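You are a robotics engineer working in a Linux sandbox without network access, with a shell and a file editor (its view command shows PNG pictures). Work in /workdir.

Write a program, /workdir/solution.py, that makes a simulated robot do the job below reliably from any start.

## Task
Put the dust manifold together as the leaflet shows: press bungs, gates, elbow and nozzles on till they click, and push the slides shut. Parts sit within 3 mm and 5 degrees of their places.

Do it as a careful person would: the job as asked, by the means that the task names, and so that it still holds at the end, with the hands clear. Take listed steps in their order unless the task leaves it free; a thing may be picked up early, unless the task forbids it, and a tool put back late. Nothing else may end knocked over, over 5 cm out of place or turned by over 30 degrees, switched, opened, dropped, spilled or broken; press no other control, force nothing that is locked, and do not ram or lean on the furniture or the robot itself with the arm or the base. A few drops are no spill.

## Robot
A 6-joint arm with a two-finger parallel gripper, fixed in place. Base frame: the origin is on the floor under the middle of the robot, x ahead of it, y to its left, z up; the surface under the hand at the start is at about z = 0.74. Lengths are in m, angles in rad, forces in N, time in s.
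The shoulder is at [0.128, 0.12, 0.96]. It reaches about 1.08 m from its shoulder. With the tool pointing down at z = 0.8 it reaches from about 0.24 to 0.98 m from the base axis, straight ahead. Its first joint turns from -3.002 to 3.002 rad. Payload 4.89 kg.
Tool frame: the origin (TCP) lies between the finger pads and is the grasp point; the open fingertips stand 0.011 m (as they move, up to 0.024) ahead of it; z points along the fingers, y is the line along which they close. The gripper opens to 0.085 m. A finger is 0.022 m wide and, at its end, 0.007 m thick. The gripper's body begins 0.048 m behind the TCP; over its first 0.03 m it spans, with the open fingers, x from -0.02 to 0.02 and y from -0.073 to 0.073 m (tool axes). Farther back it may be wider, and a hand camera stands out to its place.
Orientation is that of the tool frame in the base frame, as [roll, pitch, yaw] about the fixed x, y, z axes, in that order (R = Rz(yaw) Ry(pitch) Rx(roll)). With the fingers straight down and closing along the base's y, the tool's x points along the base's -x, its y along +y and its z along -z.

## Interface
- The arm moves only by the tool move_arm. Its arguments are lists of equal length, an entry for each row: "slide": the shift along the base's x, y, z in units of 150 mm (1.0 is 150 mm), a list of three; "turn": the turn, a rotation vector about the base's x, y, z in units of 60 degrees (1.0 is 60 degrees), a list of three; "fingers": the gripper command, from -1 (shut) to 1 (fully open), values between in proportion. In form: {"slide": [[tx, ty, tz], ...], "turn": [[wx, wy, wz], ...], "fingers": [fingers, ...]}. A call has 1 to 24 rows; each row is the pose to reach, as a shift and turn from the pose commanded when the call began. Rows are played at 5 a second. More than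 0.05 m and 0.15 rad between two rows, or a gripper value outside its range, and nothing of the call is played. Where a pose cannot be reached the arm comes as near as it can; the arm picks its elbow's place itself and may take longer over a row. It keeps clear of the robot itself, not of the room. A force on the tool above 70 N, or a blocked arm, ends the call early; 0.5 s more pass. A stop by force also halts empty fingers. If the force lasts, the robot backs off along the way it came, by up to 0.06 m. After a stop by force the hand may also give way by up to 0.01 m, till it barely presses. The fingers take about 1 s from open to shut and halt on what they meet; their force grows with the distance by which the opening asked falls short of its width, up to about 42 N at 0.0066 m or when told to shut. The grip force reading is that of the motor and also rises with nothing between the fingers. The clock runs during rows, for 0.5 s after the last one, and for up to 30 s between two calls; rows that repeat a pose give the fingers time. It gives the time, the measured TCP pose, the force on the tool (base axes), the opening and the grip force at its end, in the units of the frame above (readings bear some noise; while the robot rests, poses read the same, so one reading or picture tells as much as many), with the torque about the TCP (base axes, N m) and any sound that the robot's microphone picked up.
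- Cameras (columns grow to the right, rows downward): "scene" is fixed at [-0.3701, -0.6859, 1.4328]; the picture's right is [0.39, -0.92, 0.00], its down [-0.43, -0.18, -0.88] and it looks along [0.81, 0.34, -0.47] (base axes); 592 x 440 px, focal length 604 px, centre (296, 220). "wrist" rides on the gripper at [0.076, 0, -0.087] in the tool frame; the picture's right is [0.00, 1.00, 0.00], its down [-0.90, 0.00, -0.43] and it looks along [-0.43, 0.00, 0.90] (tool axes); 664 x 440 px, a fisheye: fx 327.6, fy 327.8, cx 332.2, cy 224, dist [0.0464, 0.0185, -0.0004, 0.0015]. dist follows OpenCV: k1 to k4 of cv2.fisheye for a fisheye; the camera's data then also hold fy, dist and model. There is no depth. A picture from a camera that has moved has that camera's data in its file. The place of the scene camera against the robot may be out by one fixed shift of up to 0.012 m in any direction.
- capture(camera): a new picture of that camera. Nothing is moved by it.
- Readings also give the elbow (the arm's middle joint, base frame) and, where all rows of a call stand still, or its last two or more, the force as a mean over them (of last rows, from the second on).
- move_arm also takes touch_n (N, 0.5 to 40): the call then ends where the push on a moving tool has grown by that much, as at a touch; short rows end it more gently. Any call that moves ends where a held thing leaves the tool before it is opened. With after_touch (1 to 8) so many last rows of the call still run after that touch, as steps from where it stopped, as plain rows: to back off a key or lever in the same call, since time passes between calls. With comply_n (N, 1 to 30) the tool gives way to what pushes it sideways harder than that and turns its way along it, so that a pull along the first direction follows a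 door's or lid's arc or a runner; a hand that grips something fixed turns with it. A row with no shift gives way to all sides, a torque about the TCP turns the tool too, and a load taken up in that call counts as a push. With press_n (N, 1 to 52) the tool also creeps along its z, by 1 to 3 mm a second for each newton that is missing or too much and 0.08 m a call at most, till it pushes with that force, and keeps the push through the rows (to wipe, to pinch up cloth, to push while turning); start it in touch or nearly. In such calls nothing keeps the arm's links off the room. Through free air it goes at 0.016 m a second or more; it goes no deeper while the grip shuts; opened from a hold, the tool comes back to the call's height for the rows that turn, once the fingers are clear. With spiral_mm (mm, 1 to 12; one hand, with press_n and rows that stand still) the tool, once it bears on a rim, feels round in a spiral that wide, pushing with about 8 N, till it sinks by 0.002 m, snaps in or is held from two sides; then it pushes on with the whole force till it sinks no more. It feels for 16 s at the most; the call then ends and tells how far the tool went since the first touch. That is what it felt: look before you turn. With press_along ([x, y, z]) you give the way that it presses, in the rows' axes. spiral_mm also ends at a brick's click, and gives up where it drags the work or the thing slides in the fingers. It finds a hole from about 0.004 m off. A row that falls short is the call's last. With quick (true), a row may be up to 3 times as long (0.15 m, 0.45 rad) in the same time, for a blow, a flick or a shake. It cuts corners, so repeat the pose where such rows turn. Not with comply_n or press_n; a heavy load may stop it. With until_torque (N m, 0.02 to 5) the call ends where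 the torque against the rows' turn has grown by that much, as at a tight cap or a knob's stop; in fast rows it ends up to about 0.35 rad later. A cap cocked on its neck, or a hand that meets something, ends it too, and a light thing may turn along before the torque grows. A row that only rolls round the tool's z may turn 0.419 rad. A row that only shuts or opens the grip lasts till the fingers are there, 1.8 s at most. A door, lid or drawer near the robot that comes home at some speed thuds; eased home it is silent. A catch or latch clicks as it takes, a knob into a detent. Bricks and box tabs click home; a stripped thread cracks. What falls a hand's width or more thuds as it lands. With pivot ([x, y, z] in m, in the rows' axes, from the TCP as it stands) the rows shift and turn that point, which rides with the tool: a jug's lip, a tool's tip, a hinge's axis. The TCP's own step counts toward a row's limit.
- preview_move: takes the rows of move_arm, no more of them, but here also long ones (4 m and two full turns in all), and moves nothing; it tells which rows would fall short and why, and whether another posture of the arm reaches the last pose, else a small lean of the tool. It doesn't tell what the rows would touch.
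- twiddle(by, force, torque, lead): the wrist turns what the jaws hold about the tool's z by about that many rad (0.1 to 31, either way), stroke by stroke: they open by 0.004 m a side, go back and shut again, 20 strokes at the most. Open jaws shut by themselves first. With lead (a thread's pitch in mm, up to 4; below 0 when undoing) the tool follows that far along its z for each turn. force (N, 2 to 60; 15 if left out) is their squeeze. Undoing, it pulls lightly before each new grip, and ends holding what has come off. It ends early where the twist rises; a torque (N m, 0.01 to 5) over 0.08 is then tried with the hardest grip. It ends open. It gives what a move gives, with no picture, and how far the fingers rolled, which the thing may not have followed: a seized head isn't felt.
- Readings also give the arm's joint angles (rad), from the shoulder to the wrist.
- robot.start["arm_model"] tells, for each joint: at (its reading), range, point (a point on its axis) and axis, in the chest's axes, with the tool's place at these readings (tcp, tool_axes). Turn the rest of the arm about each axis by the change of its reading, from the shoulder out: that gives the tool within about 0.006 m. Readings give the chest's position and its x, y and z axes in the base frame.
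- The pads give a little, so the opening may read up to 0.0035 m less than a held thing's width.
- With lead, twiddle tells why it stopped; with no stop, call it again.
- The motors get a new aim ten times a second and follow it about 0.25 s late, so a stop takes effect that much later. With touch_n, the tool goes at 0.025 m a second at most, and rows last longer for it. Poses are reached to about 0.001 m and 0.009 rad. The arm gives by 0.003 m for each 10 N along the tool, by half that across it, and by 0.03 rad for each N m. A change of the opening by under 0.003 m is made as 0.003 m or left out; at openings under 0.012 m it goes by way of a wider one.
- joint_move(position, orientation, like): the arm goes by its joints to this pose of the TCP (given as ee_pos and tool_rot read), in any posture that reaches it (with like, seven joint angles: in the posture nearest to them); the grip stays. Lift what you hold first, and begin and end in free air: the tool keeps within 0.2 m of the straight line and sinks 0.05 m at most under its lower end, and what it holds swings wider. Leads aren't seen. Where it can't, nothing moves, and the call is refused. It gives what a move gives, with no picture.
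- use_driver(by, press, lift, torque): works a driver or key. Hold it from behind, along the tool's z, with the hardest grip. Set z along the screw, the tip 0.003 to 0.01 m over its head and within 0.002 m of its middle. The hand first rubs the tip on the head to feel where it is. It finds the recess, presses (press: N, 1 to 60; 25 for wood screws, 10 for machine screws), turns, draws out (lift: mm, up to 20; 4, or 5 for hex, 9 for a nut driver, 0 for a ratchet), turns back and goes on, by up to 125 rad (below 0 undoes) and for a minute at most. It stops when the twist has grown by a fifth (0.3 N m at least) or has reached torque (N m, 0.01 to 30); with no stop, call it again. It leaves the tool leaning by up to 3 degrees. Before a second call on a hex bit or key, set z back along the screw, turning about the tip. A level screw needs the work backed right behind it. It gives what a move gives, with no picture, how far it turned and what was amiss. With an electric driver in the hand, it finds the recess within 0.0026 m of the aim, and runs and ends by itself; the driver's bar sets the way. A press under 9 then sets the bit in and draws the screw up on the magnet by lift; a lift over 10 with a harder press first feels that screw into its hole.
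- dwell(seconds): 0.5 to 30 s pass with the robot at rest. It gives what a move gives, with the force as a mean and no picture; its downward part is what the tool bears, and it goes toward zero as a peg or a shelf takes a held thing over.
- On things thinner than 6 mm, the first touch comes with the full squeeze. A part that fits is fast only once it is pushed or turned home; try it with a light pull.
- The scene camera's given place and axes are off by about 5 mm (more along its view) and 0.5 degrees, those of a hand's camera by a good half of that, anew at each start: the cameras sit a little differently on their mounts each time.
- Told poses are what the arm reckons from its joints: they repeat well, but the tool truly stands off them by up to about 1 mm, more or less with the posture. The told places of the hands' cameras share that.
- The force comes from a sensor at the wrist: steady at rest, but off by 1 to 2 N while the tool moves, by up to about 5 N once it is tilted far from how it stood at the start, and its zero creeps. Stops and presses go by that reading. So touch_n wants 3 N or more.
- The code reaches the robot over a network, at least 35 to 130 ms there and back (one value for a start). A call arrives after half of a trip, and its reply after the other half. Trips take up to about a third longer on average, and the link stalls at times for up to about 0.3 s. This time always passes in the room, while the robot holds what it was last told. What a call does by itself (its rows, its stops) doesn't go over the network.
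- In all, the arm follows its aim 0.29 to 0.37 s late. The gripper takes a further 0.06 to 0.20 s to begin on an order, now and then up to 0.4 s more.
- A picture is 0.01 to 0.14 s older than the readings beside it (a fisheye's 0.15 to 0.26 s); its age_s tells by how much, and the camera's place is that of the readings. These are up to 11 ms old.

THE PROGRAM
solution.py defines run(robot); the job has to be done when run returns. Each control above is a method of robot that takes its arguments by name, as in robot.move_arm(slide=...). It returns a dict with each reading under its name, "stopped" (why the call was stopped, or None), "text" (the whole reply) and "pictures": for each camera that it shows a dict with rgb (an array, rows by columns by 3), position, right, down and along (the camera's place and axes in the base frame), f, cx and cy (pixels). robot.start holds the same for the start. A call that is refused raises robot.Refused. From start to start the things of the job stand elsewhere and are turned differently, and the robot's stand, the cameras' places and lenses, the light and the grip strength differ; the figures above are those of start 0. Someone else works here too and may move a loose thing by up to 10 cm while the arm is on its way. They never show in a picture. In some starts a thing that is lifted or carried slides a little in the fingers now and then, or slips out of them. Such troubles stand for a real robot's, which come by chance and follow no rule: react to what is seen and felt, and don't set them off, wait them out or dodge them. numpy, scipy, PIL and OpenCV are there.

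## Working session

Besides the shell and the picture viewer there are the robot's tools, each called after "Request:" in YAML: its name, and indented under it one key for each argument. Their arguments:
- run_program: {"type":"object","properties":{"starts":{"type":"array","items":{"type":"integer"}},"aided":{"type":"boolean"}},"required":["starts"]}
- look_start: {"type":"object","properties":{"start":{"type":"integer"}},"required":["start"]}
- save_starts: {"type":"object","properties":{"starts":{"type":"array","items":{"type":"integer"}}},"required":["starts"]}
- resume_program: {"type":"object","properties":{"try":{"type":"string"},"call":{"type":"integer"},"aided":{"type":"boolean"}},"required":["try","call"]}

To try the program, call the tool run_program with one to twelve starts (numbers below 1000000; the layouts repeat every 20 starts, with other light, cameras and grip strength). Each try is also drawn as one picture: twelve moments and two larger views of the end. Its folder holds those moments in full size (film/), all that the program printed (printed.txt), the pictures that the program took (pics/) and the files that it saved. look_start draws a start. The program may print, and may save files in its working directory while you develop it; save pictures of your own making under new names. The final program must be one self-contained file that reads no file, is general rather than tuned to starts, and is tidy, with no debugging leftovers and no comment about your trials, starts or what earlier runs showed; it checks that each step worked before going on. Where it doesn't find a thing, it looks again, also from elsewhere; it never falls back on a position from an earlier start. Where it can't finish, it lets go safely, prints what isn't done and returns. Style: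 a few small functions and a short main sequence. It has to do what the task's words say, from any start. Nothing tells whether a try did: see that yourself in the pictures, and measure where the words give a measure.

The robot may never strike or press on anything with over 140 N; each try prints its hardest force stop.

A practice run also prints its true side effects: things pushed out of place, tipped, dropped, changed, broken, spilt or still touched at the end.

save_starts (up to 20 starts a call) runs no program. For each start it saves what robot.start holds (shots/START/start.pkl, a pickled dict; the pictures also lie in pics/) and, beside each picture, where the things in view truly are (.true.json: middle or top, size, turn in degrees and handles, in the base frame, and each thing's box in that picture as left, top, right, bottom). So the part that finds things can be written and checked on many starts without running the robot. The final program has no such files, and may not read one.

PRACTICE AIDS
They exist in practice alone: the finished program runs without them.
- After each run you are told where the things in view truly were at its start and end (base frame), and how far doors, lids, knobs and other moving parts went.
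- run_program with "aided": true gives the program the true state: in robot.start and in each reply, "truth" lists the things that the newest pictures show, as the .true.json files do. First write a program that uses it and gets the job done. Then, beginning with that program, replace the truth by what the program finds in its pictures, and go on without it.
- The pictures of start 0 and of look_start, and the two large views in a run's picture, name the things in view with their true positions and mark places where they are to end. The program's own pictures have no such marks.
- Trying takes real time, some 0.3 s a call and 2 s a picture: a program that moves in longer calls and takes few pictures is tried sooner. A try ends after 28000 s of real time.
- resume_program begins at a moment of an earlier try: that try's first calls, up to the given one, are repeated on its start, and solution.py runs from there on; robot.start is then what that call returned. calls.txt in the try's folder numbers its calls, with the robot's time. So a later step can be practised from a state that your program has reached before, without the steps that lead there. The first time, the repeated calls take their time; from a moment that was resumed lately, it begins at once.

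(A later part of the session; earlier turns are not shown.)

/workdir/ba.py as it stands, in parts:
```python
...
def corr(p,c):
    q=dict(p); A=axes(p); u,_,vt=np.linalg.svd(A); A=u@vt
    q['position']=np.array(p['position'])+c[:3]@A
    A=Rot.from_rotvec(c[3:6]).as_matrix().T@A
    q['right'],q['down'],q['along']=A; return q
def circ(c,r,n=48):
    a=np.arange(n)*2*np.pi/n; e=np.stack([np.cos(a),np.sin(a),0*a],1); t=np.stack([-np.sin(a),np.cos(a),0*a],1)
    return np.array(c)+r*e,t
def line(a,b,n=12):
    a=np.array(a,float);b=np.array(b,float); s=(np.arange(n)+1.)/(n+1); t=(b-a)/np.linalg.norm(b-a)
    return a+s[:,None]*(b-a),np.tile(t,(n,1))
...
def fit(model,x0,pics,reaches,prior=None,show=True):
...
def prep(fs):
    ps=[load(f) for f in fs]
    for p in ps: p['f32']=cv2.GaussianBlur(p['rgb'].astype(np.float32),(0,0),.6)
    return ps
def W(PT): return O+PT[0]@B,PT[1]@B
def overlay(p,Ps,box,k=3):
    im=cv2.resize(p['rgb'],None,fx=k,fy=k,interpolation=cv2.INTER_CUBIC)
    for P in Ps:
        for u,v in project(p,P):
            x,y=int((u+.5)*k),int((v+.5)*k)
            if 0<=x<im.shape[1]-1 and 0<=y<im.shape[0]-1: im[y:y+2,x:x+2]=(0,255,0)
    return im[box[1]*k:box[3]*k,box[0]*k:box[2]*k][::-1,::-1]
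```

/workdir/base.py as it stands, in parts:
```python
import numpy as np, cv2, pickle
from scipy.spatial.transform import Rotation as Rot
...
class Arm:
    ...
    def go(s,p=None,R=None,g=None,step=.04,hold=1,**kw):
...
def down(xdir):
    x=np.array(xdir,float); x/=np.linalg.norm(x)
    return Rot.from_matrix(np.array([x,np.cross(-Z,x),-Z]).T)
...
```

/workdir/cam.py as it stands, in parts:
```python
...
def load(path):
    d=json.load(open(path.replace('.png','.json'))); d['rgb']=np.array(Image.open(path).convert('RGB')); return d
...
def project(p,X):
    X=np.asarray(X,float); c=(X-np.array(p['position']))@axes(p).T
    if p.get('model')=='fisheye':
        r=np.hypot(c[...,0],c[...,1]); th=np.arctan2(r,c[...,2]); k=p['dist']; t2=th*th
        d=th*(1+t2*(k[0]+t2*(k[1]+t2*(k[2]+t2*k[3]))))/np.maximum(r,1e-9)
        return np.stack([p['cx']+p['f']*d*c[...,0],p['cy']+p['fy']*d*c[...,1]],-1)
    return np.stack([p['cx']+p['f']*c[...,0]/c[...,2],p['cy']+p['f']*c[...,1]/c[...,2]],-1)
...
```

View /workdir/v/a.png

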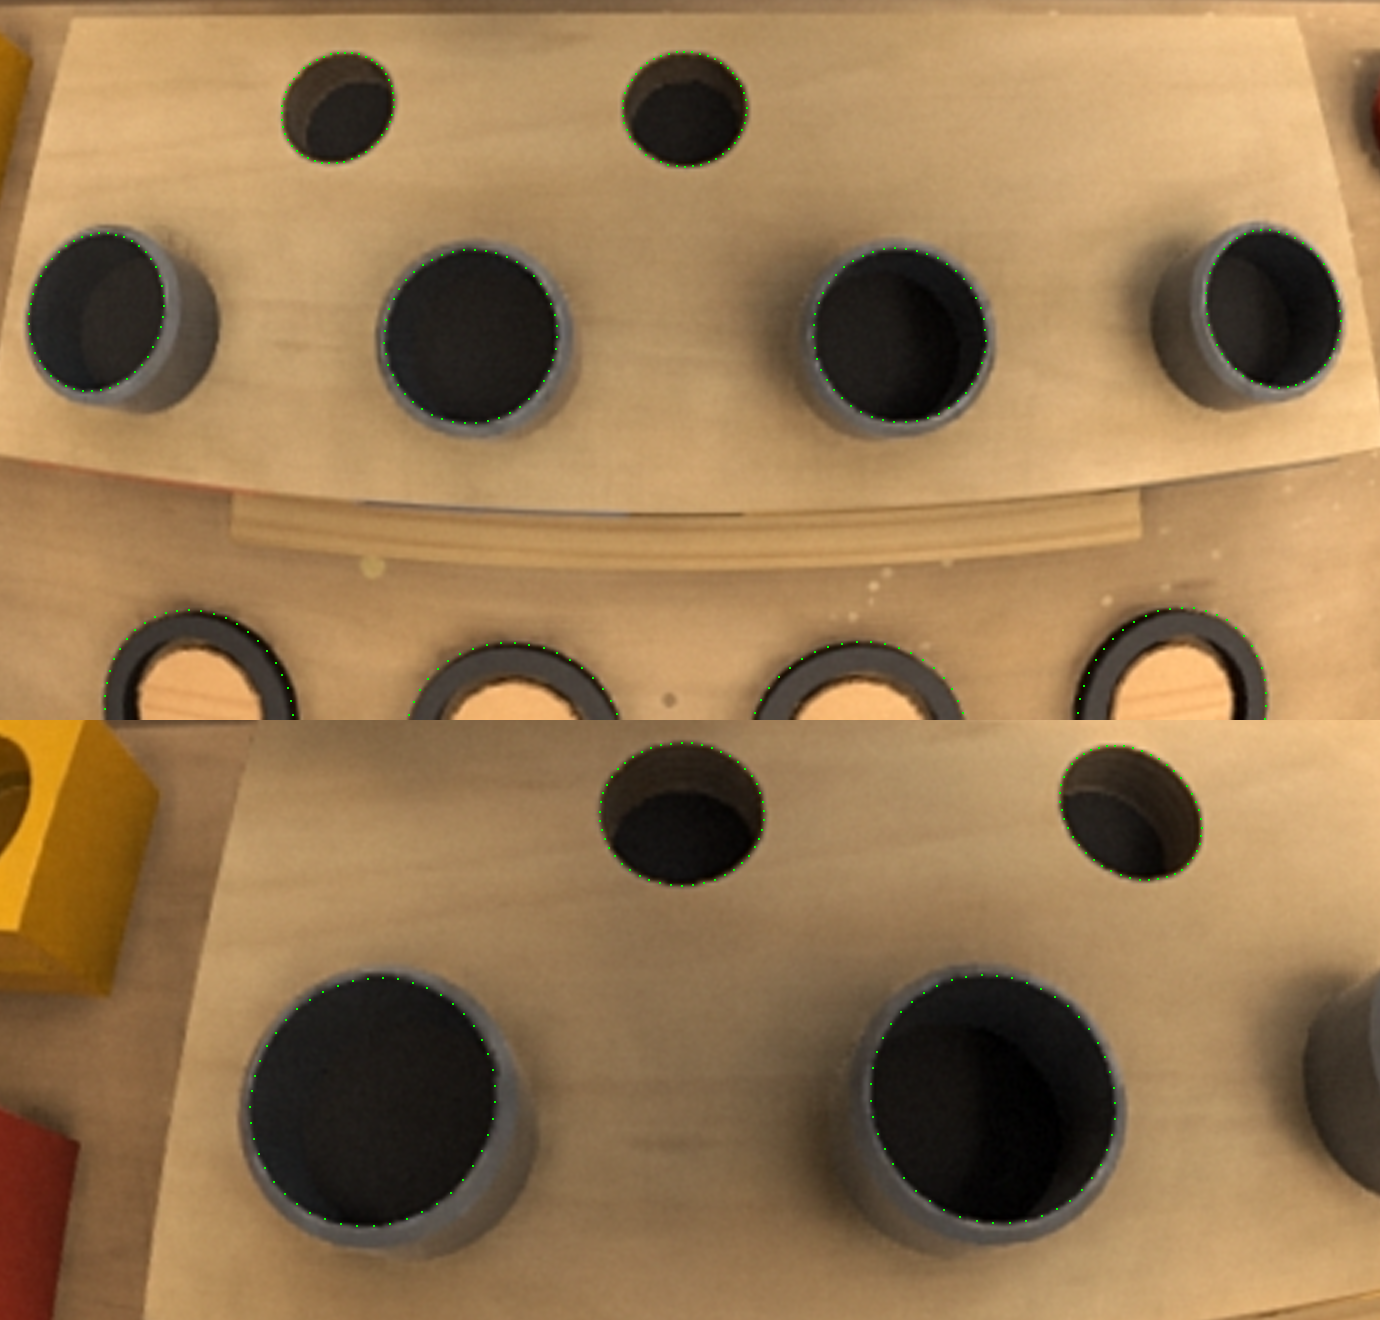

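```bash
cd /workdir; cat > ba2.py <<'E'
from ba import *
import sys
fs=sorted(glob.glob('runs/004_start0/pics/*wrist.png'))[1:]
c=np.load('cal0.npy'); allp=[corr(p,c) for p in prep(fs)]
def lathe(*rz): return np.vstack([circ((0,0,z),r)[0] for r,z in rz])
def box(x,y,z): return np.array([(a,b,c) for a in x for b in y for c in z],float)
def topo(solids,eye,step=2.5):
    d=np.vstack(solids).mean(0)-eye; L=np.linalg.norm(d); d/=L; a=np.cross(d,[.3,.9,.1]); a/=np.linalg.norm(a); b=np.cross(d,a)
    fl=[((S-eye)@np.array([a,b]).T/((S-eye)@d)[:,None]*L) for S in solids]
    H=[cv2.convexHull(f.astype(np.float32),returnPoints=False)[:,0] for f in fl]; out=[]
    for k,(f,h) in enumerate(zip(fl,H)):
        j=np.roll(h,-1); ln=np.linalg.norm(f[j]-f[h],axis=1); cum=np.r_[0,ln.cumsum()]; s=np.arange(step/2,cum[-1],step)
        e=np.searchsorted(cum,s)-1; t=(s-cum[e])/ln[e]; q=f[h[e]]*(1-t[:,None])+f[j[e]]*t[:,None]; keep=np.ones(len(q),bool)
        for m,(g,hh) in enumerate(zip(fl,H)):
            if m!=k: keep&=np.array([cv2.pointPolygonTest(g[hh].astype(np.float32),tuple(map(float,z)),True)<(-.3 if m<k else .3) for z in q])
        out.append((h[e][keep],j[e][keep],t[keep]))
    return out
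def pts(solids,tp):
    P=np.vstack([S[i]*(1-t[:,None])+S[j]*t[:,None] for S,(i,j,t) in zip(solids,tp)]); T=np.vstack([S[j]-S[i] for S,(i,j,t) in zip(solids,tp)])
    return P,T/np.linalg.norm(T,axis=1,keepdims=True)
def measure(name,shape,x0,views,pos,extra=None):
    pics=[allp[i] for i in views]; x=np.array(list(x0)+[0,0,0],float); xi=x.copy(); base=np.array([*pos,759.])
    for reach in (4,3,2,2):
        tps=[topo(shape(x),(np.array(p['position'])-O)@B.T*1000-base) for p in pics]
        def model(y,i):
            y=y*1000; P,T=pts(shape(y),tps[i]); F=[(P,T)]+(extra(y,views[i]) if extra else [])
            return pics[i],[(*W(((P+base+y[-3:])/1000,T)),0) for P,T in F]
        x=fit(model,x/1000,pics,[reach],prior=lambda y:(y*1000-xi)*.1,show=False)*1000
    print(name,x.round(1)); ims=[]
    for i in range(len(pics)):
        p,F=model(x/1000,i); u,v=project(p,F[0][0]).mean(0).astype(int); u=np.clip(u,70,590); v=np.clip(v,60,380)
        ims.append(overlay(p,[f[0] for f in F],(u-65,v-60,u+65,v+60)))
    return np.hstack((ims+[ims[0]*0]*4)[:4])
if __name__=='__main__':
  rows=[]
  rows.append(measure('bung',lambda x:[lathe((x[0],0),(x[0],x[1])),lathe((x[2],x[1]),(x[2],x[3]-1.5),(x[2]-1.5,x[3]))],[14,14,19,26],[18,19,21,22],(335,-30)))
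  noz=lambda x:[lathe((x[0],0),(x[0],x[1])),lathe((x[2],x[1]),(x[2],x[3])),lathe((x[4],x[3]),(x[5],x[6]))]
  rows.append(measure('ynoz',noz,[20,12,25,21,20,19,59],[18,19,21,22],(245,0),lambda x,i:[circ((0,0,x[6]),17.5)][:0]))
  measure('bnoz',noz,[20,12,25,21,13,12,59],[19,20,21,22],(245,80))
  measure('rnoz',noz,[20,12,25,21,16,15,59],[20,22,11],(245,160))
  def gx(x,i):
      F=[circ((0,0,x[1]),x[2])]
      if i in (13,14,17): F+=[line((-20,-x[0],x[3]),(20,-x[0],x[3])),line((-20,-x[0],x[4]),(20,-x[0],x[4])),line((x[5],-x[0],x[3]),(x[5],-x[0],x[4]),3),line((-x[5],-x[0],x[3]),(-x[5],-x[0],x[4]),3)]
      return F
  rows.append(measure('gate',lambda x:[box((-x[0],x[0]),(-x[0],x[0]),(0,x[1]))],[28,40,20,15,21,23],[13,14,15,17],(-245,-20),gx))
  rows.append(measure('slide',lambda x:[box((-x[0],x[0]),(-37.5,x[1]),(0,x[2])),box((-x[3],x[3]),(x[1],x[4]),(0,x[5]))],[22,-23,18,22,37.5,4],[13,14,15,17],(-335,-57)))
  Image.fromarray(np.vstack(rows)).save('v/a.png')
E
python3 ba2.py
```

```text
bung [13.8 14.5 18.7 28.5  0.4 -0.5 -1.1]
ynoz [19.3 12.7 24.8 23.2 18.8 17.3 55.4  0.4 -0.6  1.9]
bnoz [19.7 12.5 24.8 22.5 12.7 12.1 58.2  0.2 -0.5  2.2]
rnoz [19.4 12.1 24.9 22.1 18.7 13.2 58.4  0.  -0.5  2.1]
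gate [27.7 39.3 20.4 16.6 19.4 22.3  0.  -0.5  1.9]
slide [ 21.4 -22.7  17.3  21.7  36.8   4.5  -0.    0.6   1.9]
```

View /workdir/v/a.png

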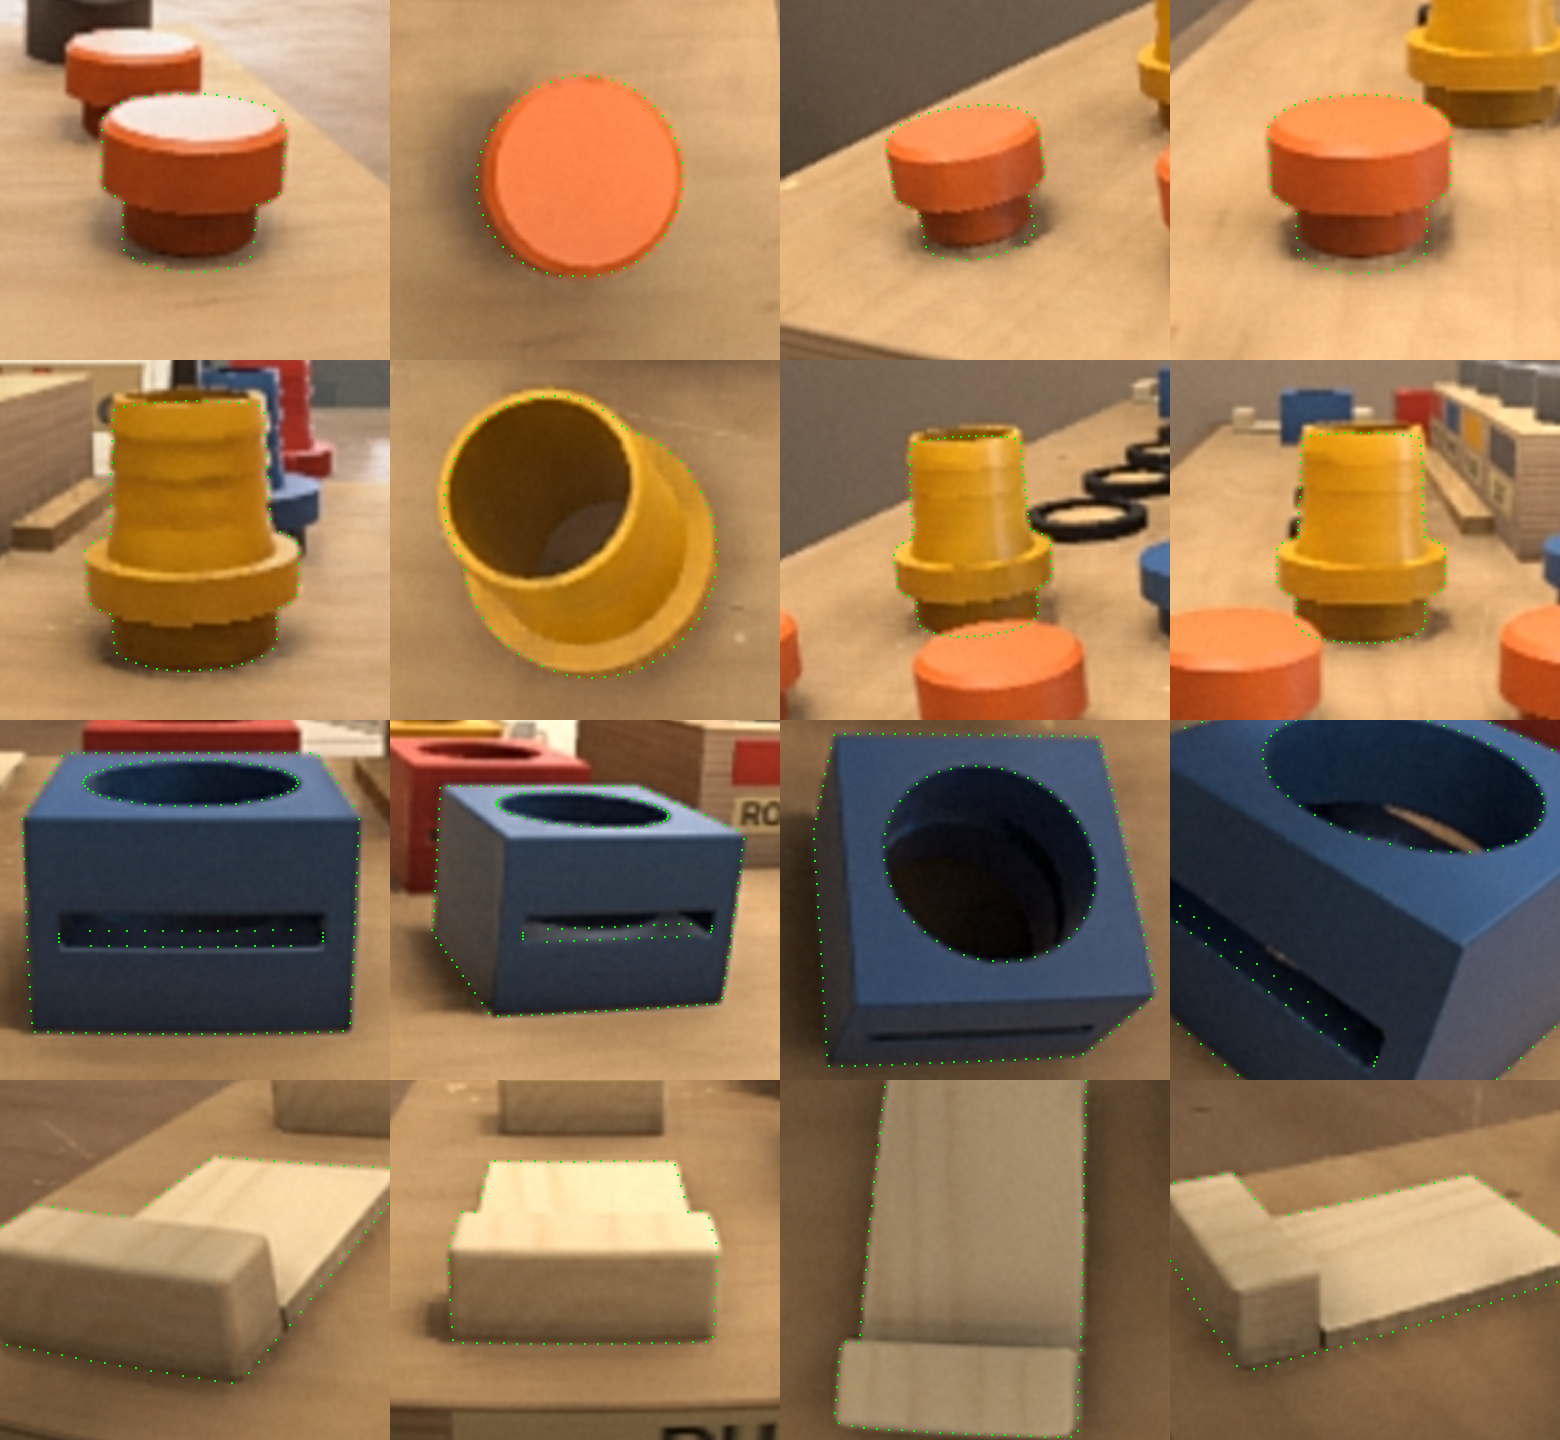

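```bash
cd /workdir; cat >> base.py <<'E'
O=np.array([.6293,-.2478,0]); B=np.array([U,V,Z])
K=lambda u,v,z:O+(u*U+v*V+z*Z)/1000
R0=down(-V)
def tip(w): return np.sqrt(57.15**2-(w/2-4.9)**2)-43+10.3
KNOWN=('time','ee_pos','tool_rot','force:','ft_torque','grip_width','gripper_force','joint angles','elbow:','joints allow','chest ')
def log(tag,r):
    ex=[l for l in r['text'].split('\n') if not l.startswith(KNOWN)]
    e=(Rot.from_euler('xyz',r['tool_rot'])*R0.inv()).as_rotvec()
    print(tag,f"t={r['time']}",'p',(B@(np.array(r['ee_pos'])-O)*1000).round(1),'r',np.degrees(B@e).round(1),'F',(B@r['force']).round(1),'T',(B@r['ft_torque']).round(2),'w',r['grip_width'],r['gripper_force'],*ex)
E
cat base.py > solution.py; cat >> solution.py <<'E'
def run(robot):
    a=Arm(robot); cap=lambda: robot.capture(camera='wrist')
    a.go(K(335,-30,900),R0,g=.052,hold=2); cap()
    for u,v,hu in ((335,-30,-84),(335,45,0)):
        a.go(K(u,v,880),g=.052); z=759+14+tip(38)
        log('at',a.go(K(u,v,z),hold=2)); cap()
        log('shut',a.go(g=0,hold=0)); cap()
        log('up',a.go(K(u,v,z+85),hold=2)); cap()
        zs=z+50-12
        a.go(K(hu,153,z+85)); log('hover',a.go(K(hu,153,zs+16),hold=2)); cap()
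        if hu:
            for d in (13,11,9,7,5,3,2,1,0,-1,-2,-3,-4,-5,-6,-8):
                r=a.go(K(hu,153,zs+d),hold=1); log(d,r)
                if r['force'][2]>35: break
        else:
            r=a.rows([(a.p,a.R)]*3,press_n=35,spiral_mm=3); log('spiral',r); print(r.keys())
        cap(); log('open',a.go(g=.05,hold=3)); a.go(a.p+.06*Z); cap()
    a.go(K(-126,0,880),g=.066); z=759+1.5+tip(54)
    log('at',a.go(K(-126,0,z),hold=2)); cap()
    for w in (58,54.5,51,48):
        log(w,a.go(g=w/1000,hold=3)); cap()
    log('up',a.go(K(-126,0,z+85),hold=2)); cap()
    a.go(K(-126,96,z+85),hold=2); cap()
    for d in (24,20,16,12,8,4,2,0):
        r=a.go(K(-126,96,z+50+d),hold=1); log(d,r)
        if r['force'][2]>15: break
    cap(); log('open',a.go(g=.066,hold=3)); a.go(a.p+.06*Z); cap()
E
```

```text
(no output)
```

Request:
run_program:
  starts: [0]

```text
start 0: the program ran to its end; ended at 92 s after 74 calls; force stops 0; side effects: none; picture: runs/005_start0/film.png
truly, at the start (base frame, m): sealing ring middle [0.718, -0.159, 0.763], turned -135.0 degrees; sealing ring middle [0.659, -0.218, 0.763], turned -135.0 degrees; sealing ring middle [0.6, -0.277, 0.763], turned -135.0 degrees; sealing ring middle [0.54, -0.337, 0.763], turned -135.0 degrees; gate slide middle [0.975, -0.119, 0.768], turned -135.0 degrees; gate slide middle [0.9, -0.045, 0.768], turned -135.0 degrees; gate slide middle [0.826, 0.029, 0.768], turned -135.0 degrees; red gate middle [0.852, -0.124, 0.779], turned -135.0 degrees; red hose nozzle middle [0.569, -0.534, 0.789], turned -135.0 degrees; blue gate middle [0.788, -0.06, 0.779], turned -135.0 degrees; blue hose nozzle middle [0.513, -0.477, 0.789], turned -135.0 degrees; yellow gate middle [0.916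, -0.188, 0.779], turned -135.0 degrees; yellow hose nozzle middle [0.456, -0.421, 0.789], turned -135.0 degrees; pipe elbow middle [0.493, -0.585, 0.797], turned 135.0 degrees; bung middle [0.424, -0.516, 0.772], turned -135.0 degrees; bung middle [0.371, -0.463, 0.772], turned -135.0 degrees
truly, at the end (base frame, m): sealing ring middle [0.718, -0.158, 0.763], turned -135.0 degrees; sealing ring middle [0.659, -0.218, 0.763], turned -135.0 degrees; sealing ring middle [0.6, -0.277, 0.763], turned -135.0 degrees; sealing ring middle [0.54, -0.337, 0.763], turned -135.0 degrees; gate slide middle [0.975, -0.119, 0.768], turned -135.0 degrees; gate slide middle [0.9, -0.045, 0.768], turned -135.0 degrees; gate slide middle [0.826, 0.029, 0.768], turned -135.0 degrees; red gate middle [0.852, -0.124, 0.779], turned -135.0 degrees; red hose nozzle middle [0.569, -0.534, 0.789], turned -135.0 degrees; blue gate middle [0.788, -0.06, 0.779], turned -135.0 degrees; blue hose nozzle middle [0.513, -0.477, 0.789], turned -135.0 degrees; yellow gate middle [0.916, -0.188, 0.779], turned -135.0 degrees; yellow hose nozzle middle [0.456, -0.421, 0.789], turned -135.0 degrees; pipe elbow middle [0.493, -0.585, 0.797], turned 135.0 degrees; bung middle [0.736, -0.355, 0.811], turned -134.0 degrees; bung middle [0.796, -0.296, 0.812], turned -135.0 degrees
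ouch: [-0.0014, 0.0009, -0.0011] heard: snap stopped in row 3: it sank and bears again, or is held from two sides; the commanded pose is now the measured one
dict_keys(['stopped', 'text', 'time', 'ee_pos', 'tool_rot', 'force', 'mean force', 'ft_torque', 'grip_width', 'gripper_force', 'joint angles', 'elbow', "joints allow a turn about the tool's z of", 'the tool went since the first touch', 'chest position', 'chest axes', 'heard', 'stopped in row 3', 'pictures'])
open t=62.6 p [2.000e-01 1.515e+02 8.342e+02] r [ 1.2 -0.1  0.8] F [ 0.1 -0.1  0. ] T [0.01 0.02 0.02] w 0.0504 0.1 mean force: [-0.1, -0.15, 0.14]
at t=68.1 p [-126.2    0.8  780.2] r [ 1.2 -0.1  0.8] F [-0.1 -0.3 -0.1] T [ 0.02 -0.02  0.01] w 0.0665 0.1 mean force: [0.39, 0.05, -0.32]
58 t=70.1 p [-126.2    0.8  780.3] r [ 1.2 -0.1  0.8] F [-0.4  0.1  0. ] T [-0.04 -0.06  0.01] w 0.0584 0.1 mean force: [0.13, 0.2, 0.1]
54.5 t=71.8 p [-126.2    0.8  780.3] r [ 1.2 -0.1  0.8] F [-0.1  0.1  0.2] T [-0.03 -0.01  0.01] w 0.0542 0.1 mean force: [0.17, 0.19, 0.1]
51 t=73.7 p [-126.2    0.8  780.4] r [1.2 0.  0.8] F [-0.6 -0.1  0.3] T [ 0.01 -0.05  0.  ] w 0.0539 14.9 mean force: [0.24, 0.24, 0.2]
48 t=75.6 p [-1.263e+02  7.000e-01  7.804e+02] r [1.2 0.  0.8] F [-0.5  0.1  0.1] T [-0.02 -0.06  0.01] w 0.0539 25.7 mean force: [0.23, 0.12, 0.19]
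up t=77.0 p [-1.261e+02  2.000e-01  8.634e+02] r [ 1.3 -0.   0.8] F [ 0.1 -0.1 -0.7] T [-0.01  0.03  0.01] w 0.0469 0.1 stopped in row 4: the held thing left the tool; the commanded pose is now the measured one
24 t=80.3 p [-125.6   95.9  853.7] r [1.2 0.  0.8] F [-0.1  0.1  0.1] T [-0.03 -0.01  0.02] w 0.0469 0.1
20 t=81.5 p [-126.2   96.2  850.3] r [1.2 0.  0.8] F [-0.1  0.1  0.1] T [-0.02 -0.01  0.01] w 0.0469 0.1
16 t=82.7 p [-126.4   96.2  846.1] r [1.2 0.  0.8] F [-0.2  0.4  0.2] T [-0.06 -0.04  0.02] w 0.0469 0.0
12 t=83.9 p [-126.3   96.2  842. ] r [1.2 0.  0.8] F [-0.2  0.1  0.4] T [-0.03 -0.03  0.01] w 0.0469 0.1
8 t=85.1 p [-126.3   96.2  838.1] r [1.2 0.  0.8] F [-0.1  0.1  0. ] T [-0.01 -0.02  0.03] w 0.0469 0.2
4 t=86.3 p [-126.2   96.1  833.9] r [1.2 0.  0.8] F [0.2 0.4 0.2] T [-0.07  0.04  0.01] w 0.0469 0.0
2 t=87.5 p [-126.4   96.1  832. ] r [1.2 0.  0.8] F [-0.  -0.1  0. ] T [ 0.01 -0.01  0.  ] w 0.0469 0.1
0 t=88.7 p [-126.3   96.3  831.3] r [1.2 0.  0.8] F [ 0.1 -0.6  2.6] T [-0.03  0.    0.02] w 0.0469 0.0
open t=90.8 p [-126.3   96.2  830.2] r [1.2 0.  0.8] F [-0.6  0.2 -0.1] T [-0.05 -0.09  0.01] w 0.0661 0.0 mean force: [0.31, 0.23, 0.23]
```

```bash
cd /workdir; head -30 runs/005_start0/printed.txt | cut -c1-420; ls runs/005_start0/pics/*.png | tr '\n' ' ' | sed 's/runs\/005_start0\/pics\///g'
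```

```text
at t=6.5 p [335.5 -29.8 796. ] r [ 0.2 -0.   0.1] F [-0.6  0.3  0.5] T [-0.05 -0.06  0.02] w 0.0525 0.0 mean force: [0.46, -0.06, -0.19]
shut t=8.2 p [335.5 -29.8 796.2] r [ 0.2 -0.   0.1] F [-0.4 -0.1  0.2] T [ 0.01 -0.06  0.02] w 0.0381 40.4 mean force: [0.3, 0.29, 0.34]
up t=10.2 p [335.2 -29.8 880.9] r [ 0.2 -0.   0.1] F [-0.8 -0.4 -0.4] T [ 0.04 -0.11  0.01] w 0.0381 40.3 mean force: [0.06, 0.99, -0.15]
hover t=15.1 p [-83.9 152.7 850.2] r [ 0.2 -0.   0.1] F [ 0.1 -0.3  0.3] T [0.04 0.01 0.01] w 0.0381 41.4 mean force: [0.16, 0.03, -0.42]
13 t=16.4 p [-83.8 152.9 847. ] r [ 0.2 -0.   0.1] F [-0.  -0.3 -0.2] T [ 0.04 -0.01  0.02] w 0.0381 40.7
11 t=17.6 p [-83.9 152.7 844.8] r [ 0.2 -0.   0.1] F [-0.3 -0.4 -0.1] T [ 0.04 -0.06  0.02] w 0.0381 40.8
9 t=18.8 p [-83.8 152.7 843. ] r [0.2 0.1 0.1] F [-0.3 -0.7 -0.1] T [ 0.11 -0.04  0.02] w 0.0381 40.2
7 t=20.0 p [-83.9 152.9 840.8] r [ 0.2 -0.   0.1] F [-0.2  0.4 -0.2] T [-0.06 -0.03  0.02] w 0.0381 41.1
5 t=21.2 p [-84.  152.7 838.6] r [ 0.2 -0.   0.1] F [ 0.1 -0.4 -0.3] T [0.04 0.   0.02] w 0.0381 40.7
3 t=22.4 p [-83.8 152.8 836.6] r [ 0.2 -0.   0.1] F [-0.2 -0.4  0.2] T [ 0.04 -0.04  0.03] w 0.0381 40.6
2 t=23.6 p [-83.9 152.9 835.7] r [ 0.2 -0.   0.1] F [-0.1 -0.   0. ] T [-0.01 -0.02  0.03] w 0.0381 40.5
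1 t=24.8 p [-83.9 152.9 835.7] r [0.2 0.1 0.1] F [-0.3 -0.1  2.4] T [ 0.01 -0.03  0.03] w 0.0381 40.6
0 t=25.9 p [-83.9 152.9 835.6] r [0.2 0.1 0.1] F [-0.1 -0.5  4.7] T [ 0.   -0.03  0.02] w 0.0381 41.0
-1 t=27.1 p [-83.9 153.  835.6] r [0.3 0.1 0.1] F [ 0.  -1.   6.6] T [-0.01 -0.03  0.03] w 0.0381 40.1
-2 t=28.3 p [-83.9 153.2 835.6] r [0.3 0.1 0.1] F [-0.  -1.3  8.5] T [-0.04 -0.04  0.03] w 0.0381 40.9
-3 t=29.5 p [-84.  153.3 835.6] r [0.3 0.1 0.1] F [ 0.  -1.   8.5] T [-0.01 -0.02  0.03] w 0.0381 40.9
-4 t=30.7 p [-84.  153.4 835.5] r [0.3 0.1 0.1] F [ 0.1 -1.4 10.4] T [-0.04 -0.03  0.02] w 0.0381 40.8
-5 t=31.8 p [-84.2 153.5 835.5] r [0.3 0.1 0.1] F [ 0.2 -1.9 12.1] T [-0.08 -0.06  0.02] w 0.0381 40.7
-6 t=33.1 p [-84.3 153.4 835.5] r [0.5 0.1 0.1] F [ 0.8 -0.8 13.4] T [-0.01 -0.06  0.02] w 0.0381 41.0
-8 t=34.2 p [-84.2 153.5 835.4] r [0.4 0.2 0.1] F [-1.6 -2.3 17.4] T [-0.12 -0.05  0.04] w 0.0381 40.8
open t=37.0 p [-84.1 153.4 835.7] r [0.4 0.2 0.1] F [-0.2 -0.1  0.1] T [-0.01 -0.04  0.03] w 0.0504 0.1 mean force: [-0.01, 0.24, 0.23]
at t=43.5 p [334.9  44.7 795.9] r [ 0.1 -0.3  0.1] F [ 0.1  0.2 -0.3] T [-0.04 -0.01  0.03] w 0.0504 0.2 mean force: [0.29, -0.33, -0.43]
shut t=45.1 p [334.9  44.7 796.2] r [ 0.1 -0.3  0.1] F [-0.   0.4  0.3] T [-0.07 -0.01  0.03] w 0.0381 41.5 mean force: [0.26, -0.1, 0.19]
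up t=47.0 p [334.7  44.8 881.3] r [ 0.1 -0.3  0.1] F [-0.2  0.1 -0.3] T [-0.03 -0.04  0.01] w 0.0381 41.5 mean force: [0.03, 0.62, -0.06]
hover t=51.5 p [-1.000e-01  1.532e+02  8.500e+02] r [ 0.2 -0.1  0.1] F [-0.1 -0.4  0. ] T [0.04 0.   0.03] w 0.0381 42.1 mean force: [0.2, 0.31, -0.52]
spiral t=60.7 p [2.000e-01 1.515e+02 8.342e+02] r [ 1.2 -0.1  0.8] F [-0.1  0.2  1.6] T [ 0.01 -0.01  0.02] w 0.0381 41.9 mean force: [0.43, 0.65, 7.7] the tool went since the first touch: [-0.0014, 0.0009, -0.0011] heard: snap stopped in row 3: it sank and bears again, or is held from two sides; the commanded pose is now the measured one
dict_keys(['stopped', 'text', 'time', 'ee_pos', 'tool_rot', 'force', 'mean force', 'ft_torque', 'grip_width', 'gripper_force', 'joint angles', 'elbow', "joints allow a turn about the tool's z of", 'the tool went since the first touch', 'chest position', 'chest axes', 'heard', 'stopped in row 3', 'pictures'])
open t=62.6 p [2.000e-01 1.515e+02 8.342e+02] r [ 1.2 -0.1  0.8] F [ 0.1 -0.1  0. ] T [0.01 0.02 0.02] w 0.0504 0.1 mean force: [-0.1, -0.15, 0.14]
at t=68.1 p [-126.2    0.8  780.2] r [ 1.2 -0.1  0.8] F [-0.1 -0.3 -0.1] T [ 0.02 -0.02  0.01] w 0.0665 0.1 mean force: [0.39, 0.05, -0.32]
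58 t=70.1 p [-126.2    0.8  780.3] r [ 1.2 -0.1  0.8] F [-0.4  0.1  0. ] T [-0.04 -0.06  0.01] w 0.0584 0.1 mean force: [0.13, 0.2, 0.1]
000_scene.png 000_wrist.png 002_wrist.png 006_wrist.png 008_wrist.png 010_wrist.png 014_wrist.png 034_wrist.png 038_wrist.png 042_wrist.png 044_wrist.png 046_wrist.png 050_wrist.png 053_wrist.png 056_wrist.png 060_wrist.png 062_wrist.png 065_wrist.png 067_wrist.png 069_wrist.png 072_wrist.png 074_wrist.png 085_wrist.png 088_wrist.png 
```

```bash
cd /workdir; cat > mont.py <<'E'
import sys
from PIL import Image, ImageDraw
# usage: mont.py run cols scale x0,y0,x1,y1 ids...
run,cols,k,box=sys.argv[1],int(sys.argv[2]),float(sys.argv[3]),tuple(map(int,sys.argv[4].split(','))); ids=sys.argv[5:]
w,h=int((box[2]-box[0])*k),int((box[3]-box[1])*k)
W=Image.new('RGB',(w*cols,h*((len(ids)+cols-1)//cols)))
for i,f in enumerate(ids):
    im=Image.open(f'runs/{run}/pics/{int(f):03d}_wrist.png').rotate(180).crop(box).resize((w,h),Image.LANCZOS); ImageDraw.Draw(im).text((4,4),f,fill=(0,255,0))
    W.paste(im,((i%cols)*w,(i//cols)*h))
W.save('v/a.png')
E
python3 mont.py 005_start0 3 1.5 180,60,490,300 6 8 14 38 62 65 69 72 88
```

```text
(no output)
```

View /workdir/v/a.png

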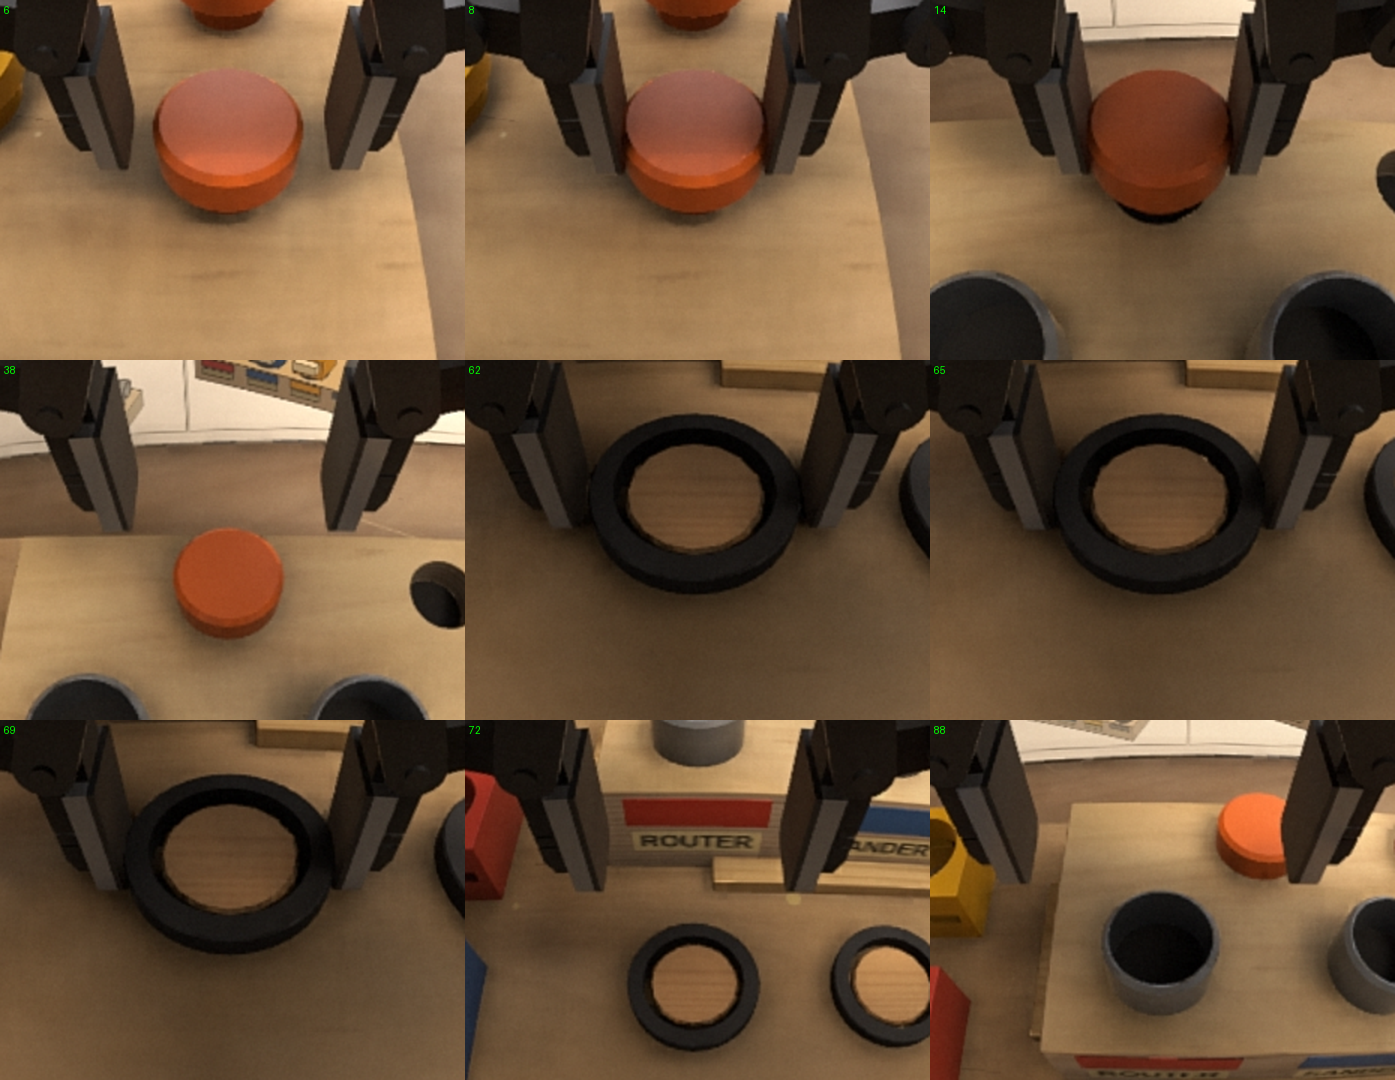

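```bash
cd /workdir; sed -i 's/^import numpy as np, cv2, pickle/import numpy as np, cv2, pickle\nnp.set_printoptions(suppress=True)/; s/-43+10.3/-43+10.8/; s/^KNOWN=(/KNOWN=("mean force",/' base.py; cat base.py > solution.py; cat >> solution.py <<'E'
def run(robot):
    a=Arm(robot); cap=lambda: robot.capture(camera='wrist')
    a.go(K(0,0,900),R0,g=.066,hold=2)
    for u,g,h in ((-126,0,1.),(-42,.048,1.),(42,0,2.5),(126,.051,1.)):
        a.go(K(u,0,880),R0,g=.066); z=759.5+h+tip(54)
        a.go(K(u,0,z),hold=2)
        log('shut',a.go(g=g,hold=3))
        for d in (3,10,30,85):
            log(d,a.go(K(u,0,z+d),hold=1))
        cap()
        a.go(K(u,96,z+85),hold=2); cap()
        for d in (24,20,16,8,4,2,0):
            r=a.go(K(u,96,z+50+d),hold=1); log(d,r)
            if r['force'][2]>15: break
        cap(); a.go(g=.066,hold=3); a.go(a.p+.06*Z); cap()
E
```

```text
(no output)
```

Request:
run_program:
  starts: [0]

```text
start 0: the program ran to its end; ended at 97 s after 78 calls; force stops 0; side effects: none; picture: runs/006_start0/film.png
truly, at the start (base frame, m): sealing ring middle [0.718, -0.159, 0.763], turned -135.0 degrees; sealing ring middle [0.659, -0.218, 0.763], turned -135.0 degrees; sealing ring middle [0.6, -0.277, 0.763], turned -135.0 degrees; sealing ring middle [0.54, -0.337, 0.763], turned -135.0 degrees; gate slide middle [0.975, -0.119, 0.768], turned -135.0 degrees; gate slide middle [0.9, -0.045, 0.768], turned -135.0 degrees; gate slide middle [0.826, 0.029, 0.768], turned -135.0 degrees; red gate middle [0.852, -0.124, 0.779], turned -135.0 degrees; red hose nozzle middle [0.569, -0.534, 0.789], turned -135.0 degrees; blue gate middle [0.788, -0.06, 0.779], turned -135.0 degrees; blue hose nozzle middle [0.513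, -0.477, 0.789], turned -135.0 degrees; yellow gate middle [0.916, -0.188, 0.779], turned -135.0 degrees; yellow hose nozzle middle [0.456, -0.421, 0.789], turned -135.0 degrees; pipe elbow middle [0.493, -0.585, 0.797], turned 135.0 degrees; bung middle [0.424, -0.516, 0.772], turned -135.0 degrees; bung middle [0.371, -0.463, 0.772], turned -135.0 degrees
truly, at the end (base frame, m): sealing ring middle [0.7, -0.145, 0.763], turned -134.0 degrees; sealing ring middle [0.644, -0.206, 0.763], turned -129.0 degrees; sealing ring middle [0.605, -0.219, 0.768], turned -46.0 degrees; sealing ring middle [0.532, -0.327, 0.766], turned -129.0 degrees; gate slide middle [0.963, -0.105, 0.768], turned -133.0 degrees; gate slide middle [0.889, -0.035, 0.768], turned -133.0 degrees; gate slide middle [0.821, 0.029, 0.768], turned -134.0 degrees; red gate middle [0.843, -0.116, 0.779], turned -133.0 degrees; red hose nozzle middle [0.667, -0.621, 0.763], turned -133.0 degrees; blue gate middle [0.786, -0.06, 0.779], turned -126.0 degrees; blue hose nozzle middle [0.562, -0.524, 0.789], turned -131.0 degrees; yellow gate middle [0.909, -0.178, 0.779], turned -133.0 degrees; yellow hose nozzle middle [0.515, -0.482, 0.789], turned -128.0 degrees; pipe elbow middle [0.491, -0.582, 0.797], turned 139.0 degrees; bung middle [0.453, -0.547, 0.772], turned -134.0 degrees; bung middle [0.417, -0.514, 0.772], turned -122.0 degrees
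02] w 0.0479 0.0
0 t=45.1 p [-41.9  96.  831.1] r [ 0.1 -0.2 -0.1] F [-0.4  0.4  0. ] T [-0.07 -0.06  0.02] w 0.0479 0.1
shut t=54.3 p [ 42.9   0.4 783.2] r [ 0.2 -0.1 -0. ] F [3.1 0.4 2. ] T [-0.01 -0.17  0.06] w 0.0511 41.2
3 t=55.5 p [ 43.1  -0.1 784. ] r [ 0.2  0.1 -0. ] F [ 3.2  1.6 -3.1] T [ 0.06 -0.12  0.08] w 0.0511 41.4
10 t=57.1 p [ 42.1   0.  795.6] r [-0.   0.   0.2] F [ 3.2 -2.5  6.1] T [-0.07 -0.03  0.04] w 0.0077 40.5 stopped in row 2: the held thing left the tool; the commanded pose is now the measured one
30 t=58.3 p [ 42.1   0.  810.6] r [-0.1  0.   0.2] F [-0.4 -0.1 -0.7] T [ 0.   -0.06  0.01] w 0.0077 41.5
85 t=59.6 p [ 42.1  -0.1 865.4] r [-0.1  0.   0.2] F [-0.3 -0.  -0.2] T [-0.01 -0.05  0.  ] w 0.0077 41.4
24 t=62.9 p [ 42.   96.2 856.4] r [ 0.  -0.   0.2] F [-0.1 -0.  -0.2] T [-0.01 -0.02  0.02] w 0.0 33.6
20 t=64.0 p [ 41.9  96.2 855.5] r [ 0.  -0.   0.2] F [ 0.1 -1.6  6. ] T [-0.04 -0.01  0.03] w 0.0 32.3
16 t=65.2 p [ 41.9  96.2 855.4] r [ 0.  -0.   0.2] F [ 0.1 -3.7 14. ] T [-0.15 -0.05  0.01] w 0.0 31.9
8 t=66.4 p [ 41.9  96.2 855.4] r [ 0.  -0.   0.2] F [ 0.8 -8.  30.6] T [-0.3  -0.04  0.  ] w 0.0 31.9
shut t=76.8 p [127.1   0.  781.2] r [ 0.  -0.3  0.3] F [ 3.3  1.3 -0.2] T [-0.01 -0.12  0.06] w 0.0532 11.2
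3 t=78.5 p [127.2   0.5 783.5] r [ 0.  -0.1  0.2] F [-0.3  0.3 -0.5] T [-0.06 -0.07  0.01] w 0.0525 7.6 stopped in row 2: the held thing left the tool; the commanded pose is now the measured one
10 t=79.7 p [126.3  -0.6 790.7] r [-0.1 -0.1  0.2] F [ 0.1  0.4 -0.1] T [-0.04 -0.01  0.01] w 0.0497 0.0
30 t=80.9 p [126.1  -0.3 810.6] r [ 0.  -0.1  0.2] F [-0.1  0.2 -0.4] T [-0.04 -0.02  0.01] w 0.0497 0.0
85 t=82.3 p [126.3  -0.7 865.5] r [ 0.  -0.1  0.2] F [-0.2 -0.1 -0.5] T [-0.   -0.04  0.  ] w 0.0497 0.0
24 t=85.7 p [125.6  95.9 854.4] r [-0.1 -0.1  0.2] F [-0.3 -0.1  0.1] T [ 0.01 -0.04  0.02] w 0.0497 0.0
20 t=86.8 p [125.5  95.7 850.5] r [-0.1 -0.1  0.2] F [-0.4  0.4 -0.3] T [-0.07 -0.06  0.02] w 0.0497 0.0
16 t=88.0 p [125.7  95.7 846.7] r [-0.1 -0.1  0.2] F [-0.2  0.2 -0.3] T [-0.04 -0.03  0.03] w 0.0497 0.0
8 t=89.2 p [125.6  95.9 838.6] r [-0.1 -0.1  0.2] F [-0.5 -0.2 -0.4] T [ 0.03 -0.07  0.03] w 0.0497 0.1
4 t=90.4 p [125.8  95.7 834.8] r [-0.1 -0.1  0.2] F [-0.7 -0.3  0.2] T [ 0.03 -0.11  0.02] w 0.0497 0.1
2 t=91.6 p [125.7  95.8 833. ] r [-0.1 -0.1  0.2] F [-0.5 -0.2 -0.3] T [ 0.01 -0.07  0.02] w 0.0497 0.1
0 t=92.8 p [125.5  95.8 830.8] r [-0.1 -0.1  0.2] F [ 0.1 -0.1  0. ] T [-0.01  0.01  0.03] w 0.0497 0.2
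```

```bash
cd /workdir; head -24 runs/006_start0/printed.txt | cut -c1-220
```

```text
shut t=8.3 p [-126.4   -0.2  781.4] r [-0.  -0.2 -0.2] F [0.1 0.3 0.5] T [-0.04  0.02  0.03] w 0.0539 41.5
3 t=10.3 p [-126.2   -0.2  783.6] r [-0.  -0.5 -0.2] F [-3.2  0.1  0. ] T [ 0.12 -0.5   0.07] w 0.0437 38.5
10 t=11.5 p [-125.5   -1.2  783.2] r [-0.3 -0.4 -0.1] F [  1.1  -1.1 -20.1] T [-0.04 -0.13  0.02] w 0.0455 40.2
30 t=12.7 p [-124.5    0.4  808.6] r [-0.3 -0.1 -0. ] F [  4.7   1.  -31. ] T [ 0.18 -0.07  0.06] w 0.0437 37.6
85 t=14.1 p [-126.2   -0.2  866.8] r [ 0.3 -0.2 -0.1] F [-0.6  0.1 -0.5] T [-0.04 -0.09  0.02] w 0.0066 1.7 stopped in row 3: the held thing left the tool; the commanded pose is now the measured one
24 t=17.4 p [-125.7   95.6  855.6] r [ 0.2 -0.2 -0.1] F [-0.2 -0.5  1.2] T [ 0.01 -0.04  0.03] w 0.0 33.8
20 t=18.6 p [-125.7   95.6  855.6] r [ 0.2 -0.2 -0.1] F [ 0.  -1.7  8.2] T [-0.08 -0.08  0.02] w 0.0 32.0
16 t=19.8 p [-125.7   95.6  855.6] r [ 0.2 -0.1 -0.1] F [ 0.7 -3.4 15.9] T [-0.18 -0.08  0.03] w 0.0 32.0
shut t=30.1 p [-41.3   0.  781.6] r [ 0.1 -0.3 -0. ] F [1.7 0.3 0.7] T [ 0.03 -0.08  0.05] w 0.05 5.9
3 t=31.2 p [-41.2  -0.1 782.4] r [ 0.1 -0.3 -0. ] F [ 3.1 -0.3 -2.1] T [ 0.09 -0.06  0.08] w 0.05 5.3
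10 t=32.2 p [-41.9   0.1 791.1] r [ 0.2 -0.2 -0. ] F [-0.1  0.1 -0.4] T [-0.04 -0.04 -0.01] w 0.0479 0.3 stopped in row 2: the held thing left the tool; the commanded pose is now the measured one
30 t=33.4 p [-41.8  -0.1 811.2] r [ 0.2 -0.2 -0.1] F [-0.1  0.1 -0.6] T [-0.01 -0.01  0.01] w 0.0479 0.0
85 t=34.7 p [-41.9  -0.3 866.2] r [ 0.2 -0.2 -0.1] F [-0.3  0.4 -0.3] T [-0.06 -0.04  0.01] w 0.0479 0.0
24 t=38.0 p [-42.2  96.  855.2] r [ 0.1 -0.2 -0.1] F [-0.4  0.  -0.3] T [ 0.01 -0.05  0.01] w 0.0479 0.0
20 t=39.2 p [-42.1  96.  851.3] r [ 0.1 -0.2 -0.1] F [ 0.1  0.1 -0.3] T [-0.01  0.    0.02] w 0.0479 0.0
16 t=40.4 p [-41.9  96.1 847.3] r [ 0.1 -0.2 -0.1] F [-0.3 -0.1 -0.4] T [ 0.01 -0.06  0.03] w 0.0479 0.2
8 t=41.5 p [-42.1  96.1 839. ] r [ 0.1 -0.2 -0.1] F [-0.1 -0.1 -0.1] T [ 0.01 -0.03  0.01] w 0.0479 0.0
4 t=42.7 p [-42.2  96.1 834.8] r [ 0.1 -0.2 -0.1] F [-0.6 -0.   0.1] T [-0.   -0.08  0.02] w 0.0479 0.0
2 t=43.9 p [-42.2  96.1 832.9] r [ 0.1 -0.2 -0.1] F [-0.5 -0.1  0.5] T [-0.   -0.08  0.02] w 0.0479 0.0
0 t=45.1 p [-41.9  96.  831.1] r [ 0.1 -0.2 -0.1] F [-0.4  0.4  0. ] T [-0.07 -0.06  0.02] w 0.0479 0.1
shut t=54.3 p [ 42.9   0.4 783.2] r [ 0.2 -0.1 -0. ] F [3.1 0.4 2. ] T [-0.01 -0.17  0.06] w 0.0511 41.2
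3 t=55.5 p [ 43.1  -0.1 784. ] r [ 0.2  0.1 -0. ] F [ 3.2  1.6 -3.1] T [ 0.06 -0.12  0.08] w 0.0511 41.4
10 t=57.1 p [ 42.1   0.  795.6] r [-0.   0.   0.2] F [ 3.2 -2.5  6.1] T [-0.07 -0.03  0.04] w 0.0077 40.5 stopped in row 2: the held thing left the tool; the commanded pose is now the measured one
30 t=58.3 p [ 42.1   0.  810.6] r [-0.1  0.   0.2] F [-0.4 -0.1 -0.7] T [ 0.   -0.06  0.01] w 0.0077 41.5
```

```bash
cd /workdir; ls runs/006_start0/film runs/006_start0/pics | grep -v json | tr '\n' ' '; python3 -c "
from PIL import Image
im=Image.open('runs/006_start0/film.png'); print(im.size)"
```

```text
runs/006_start0/film: 00_0s.png 01_12s.png 02_17s.png 03_28s.png 04_33s.png 05_45s.png 06_51s.png 07_63s.png 08_70s.png 09_81s.png 10_87s.png 11_97s.png  runs/006_start0/pics: 000_scene.png 000_wrist.png 011_wrist.png 013_wrist.png 018_wrist.png 022_wrist.png 032_wrist.png 034_wrist.png 044_wrist.png 047_wrist.png 057_wrist.png 059_wrist.png 065_wrist.png 069_wrist.png 079_wrist.png 081_wrist.png 091_wrist.png 094_wrist.png (1280, 1000)
```

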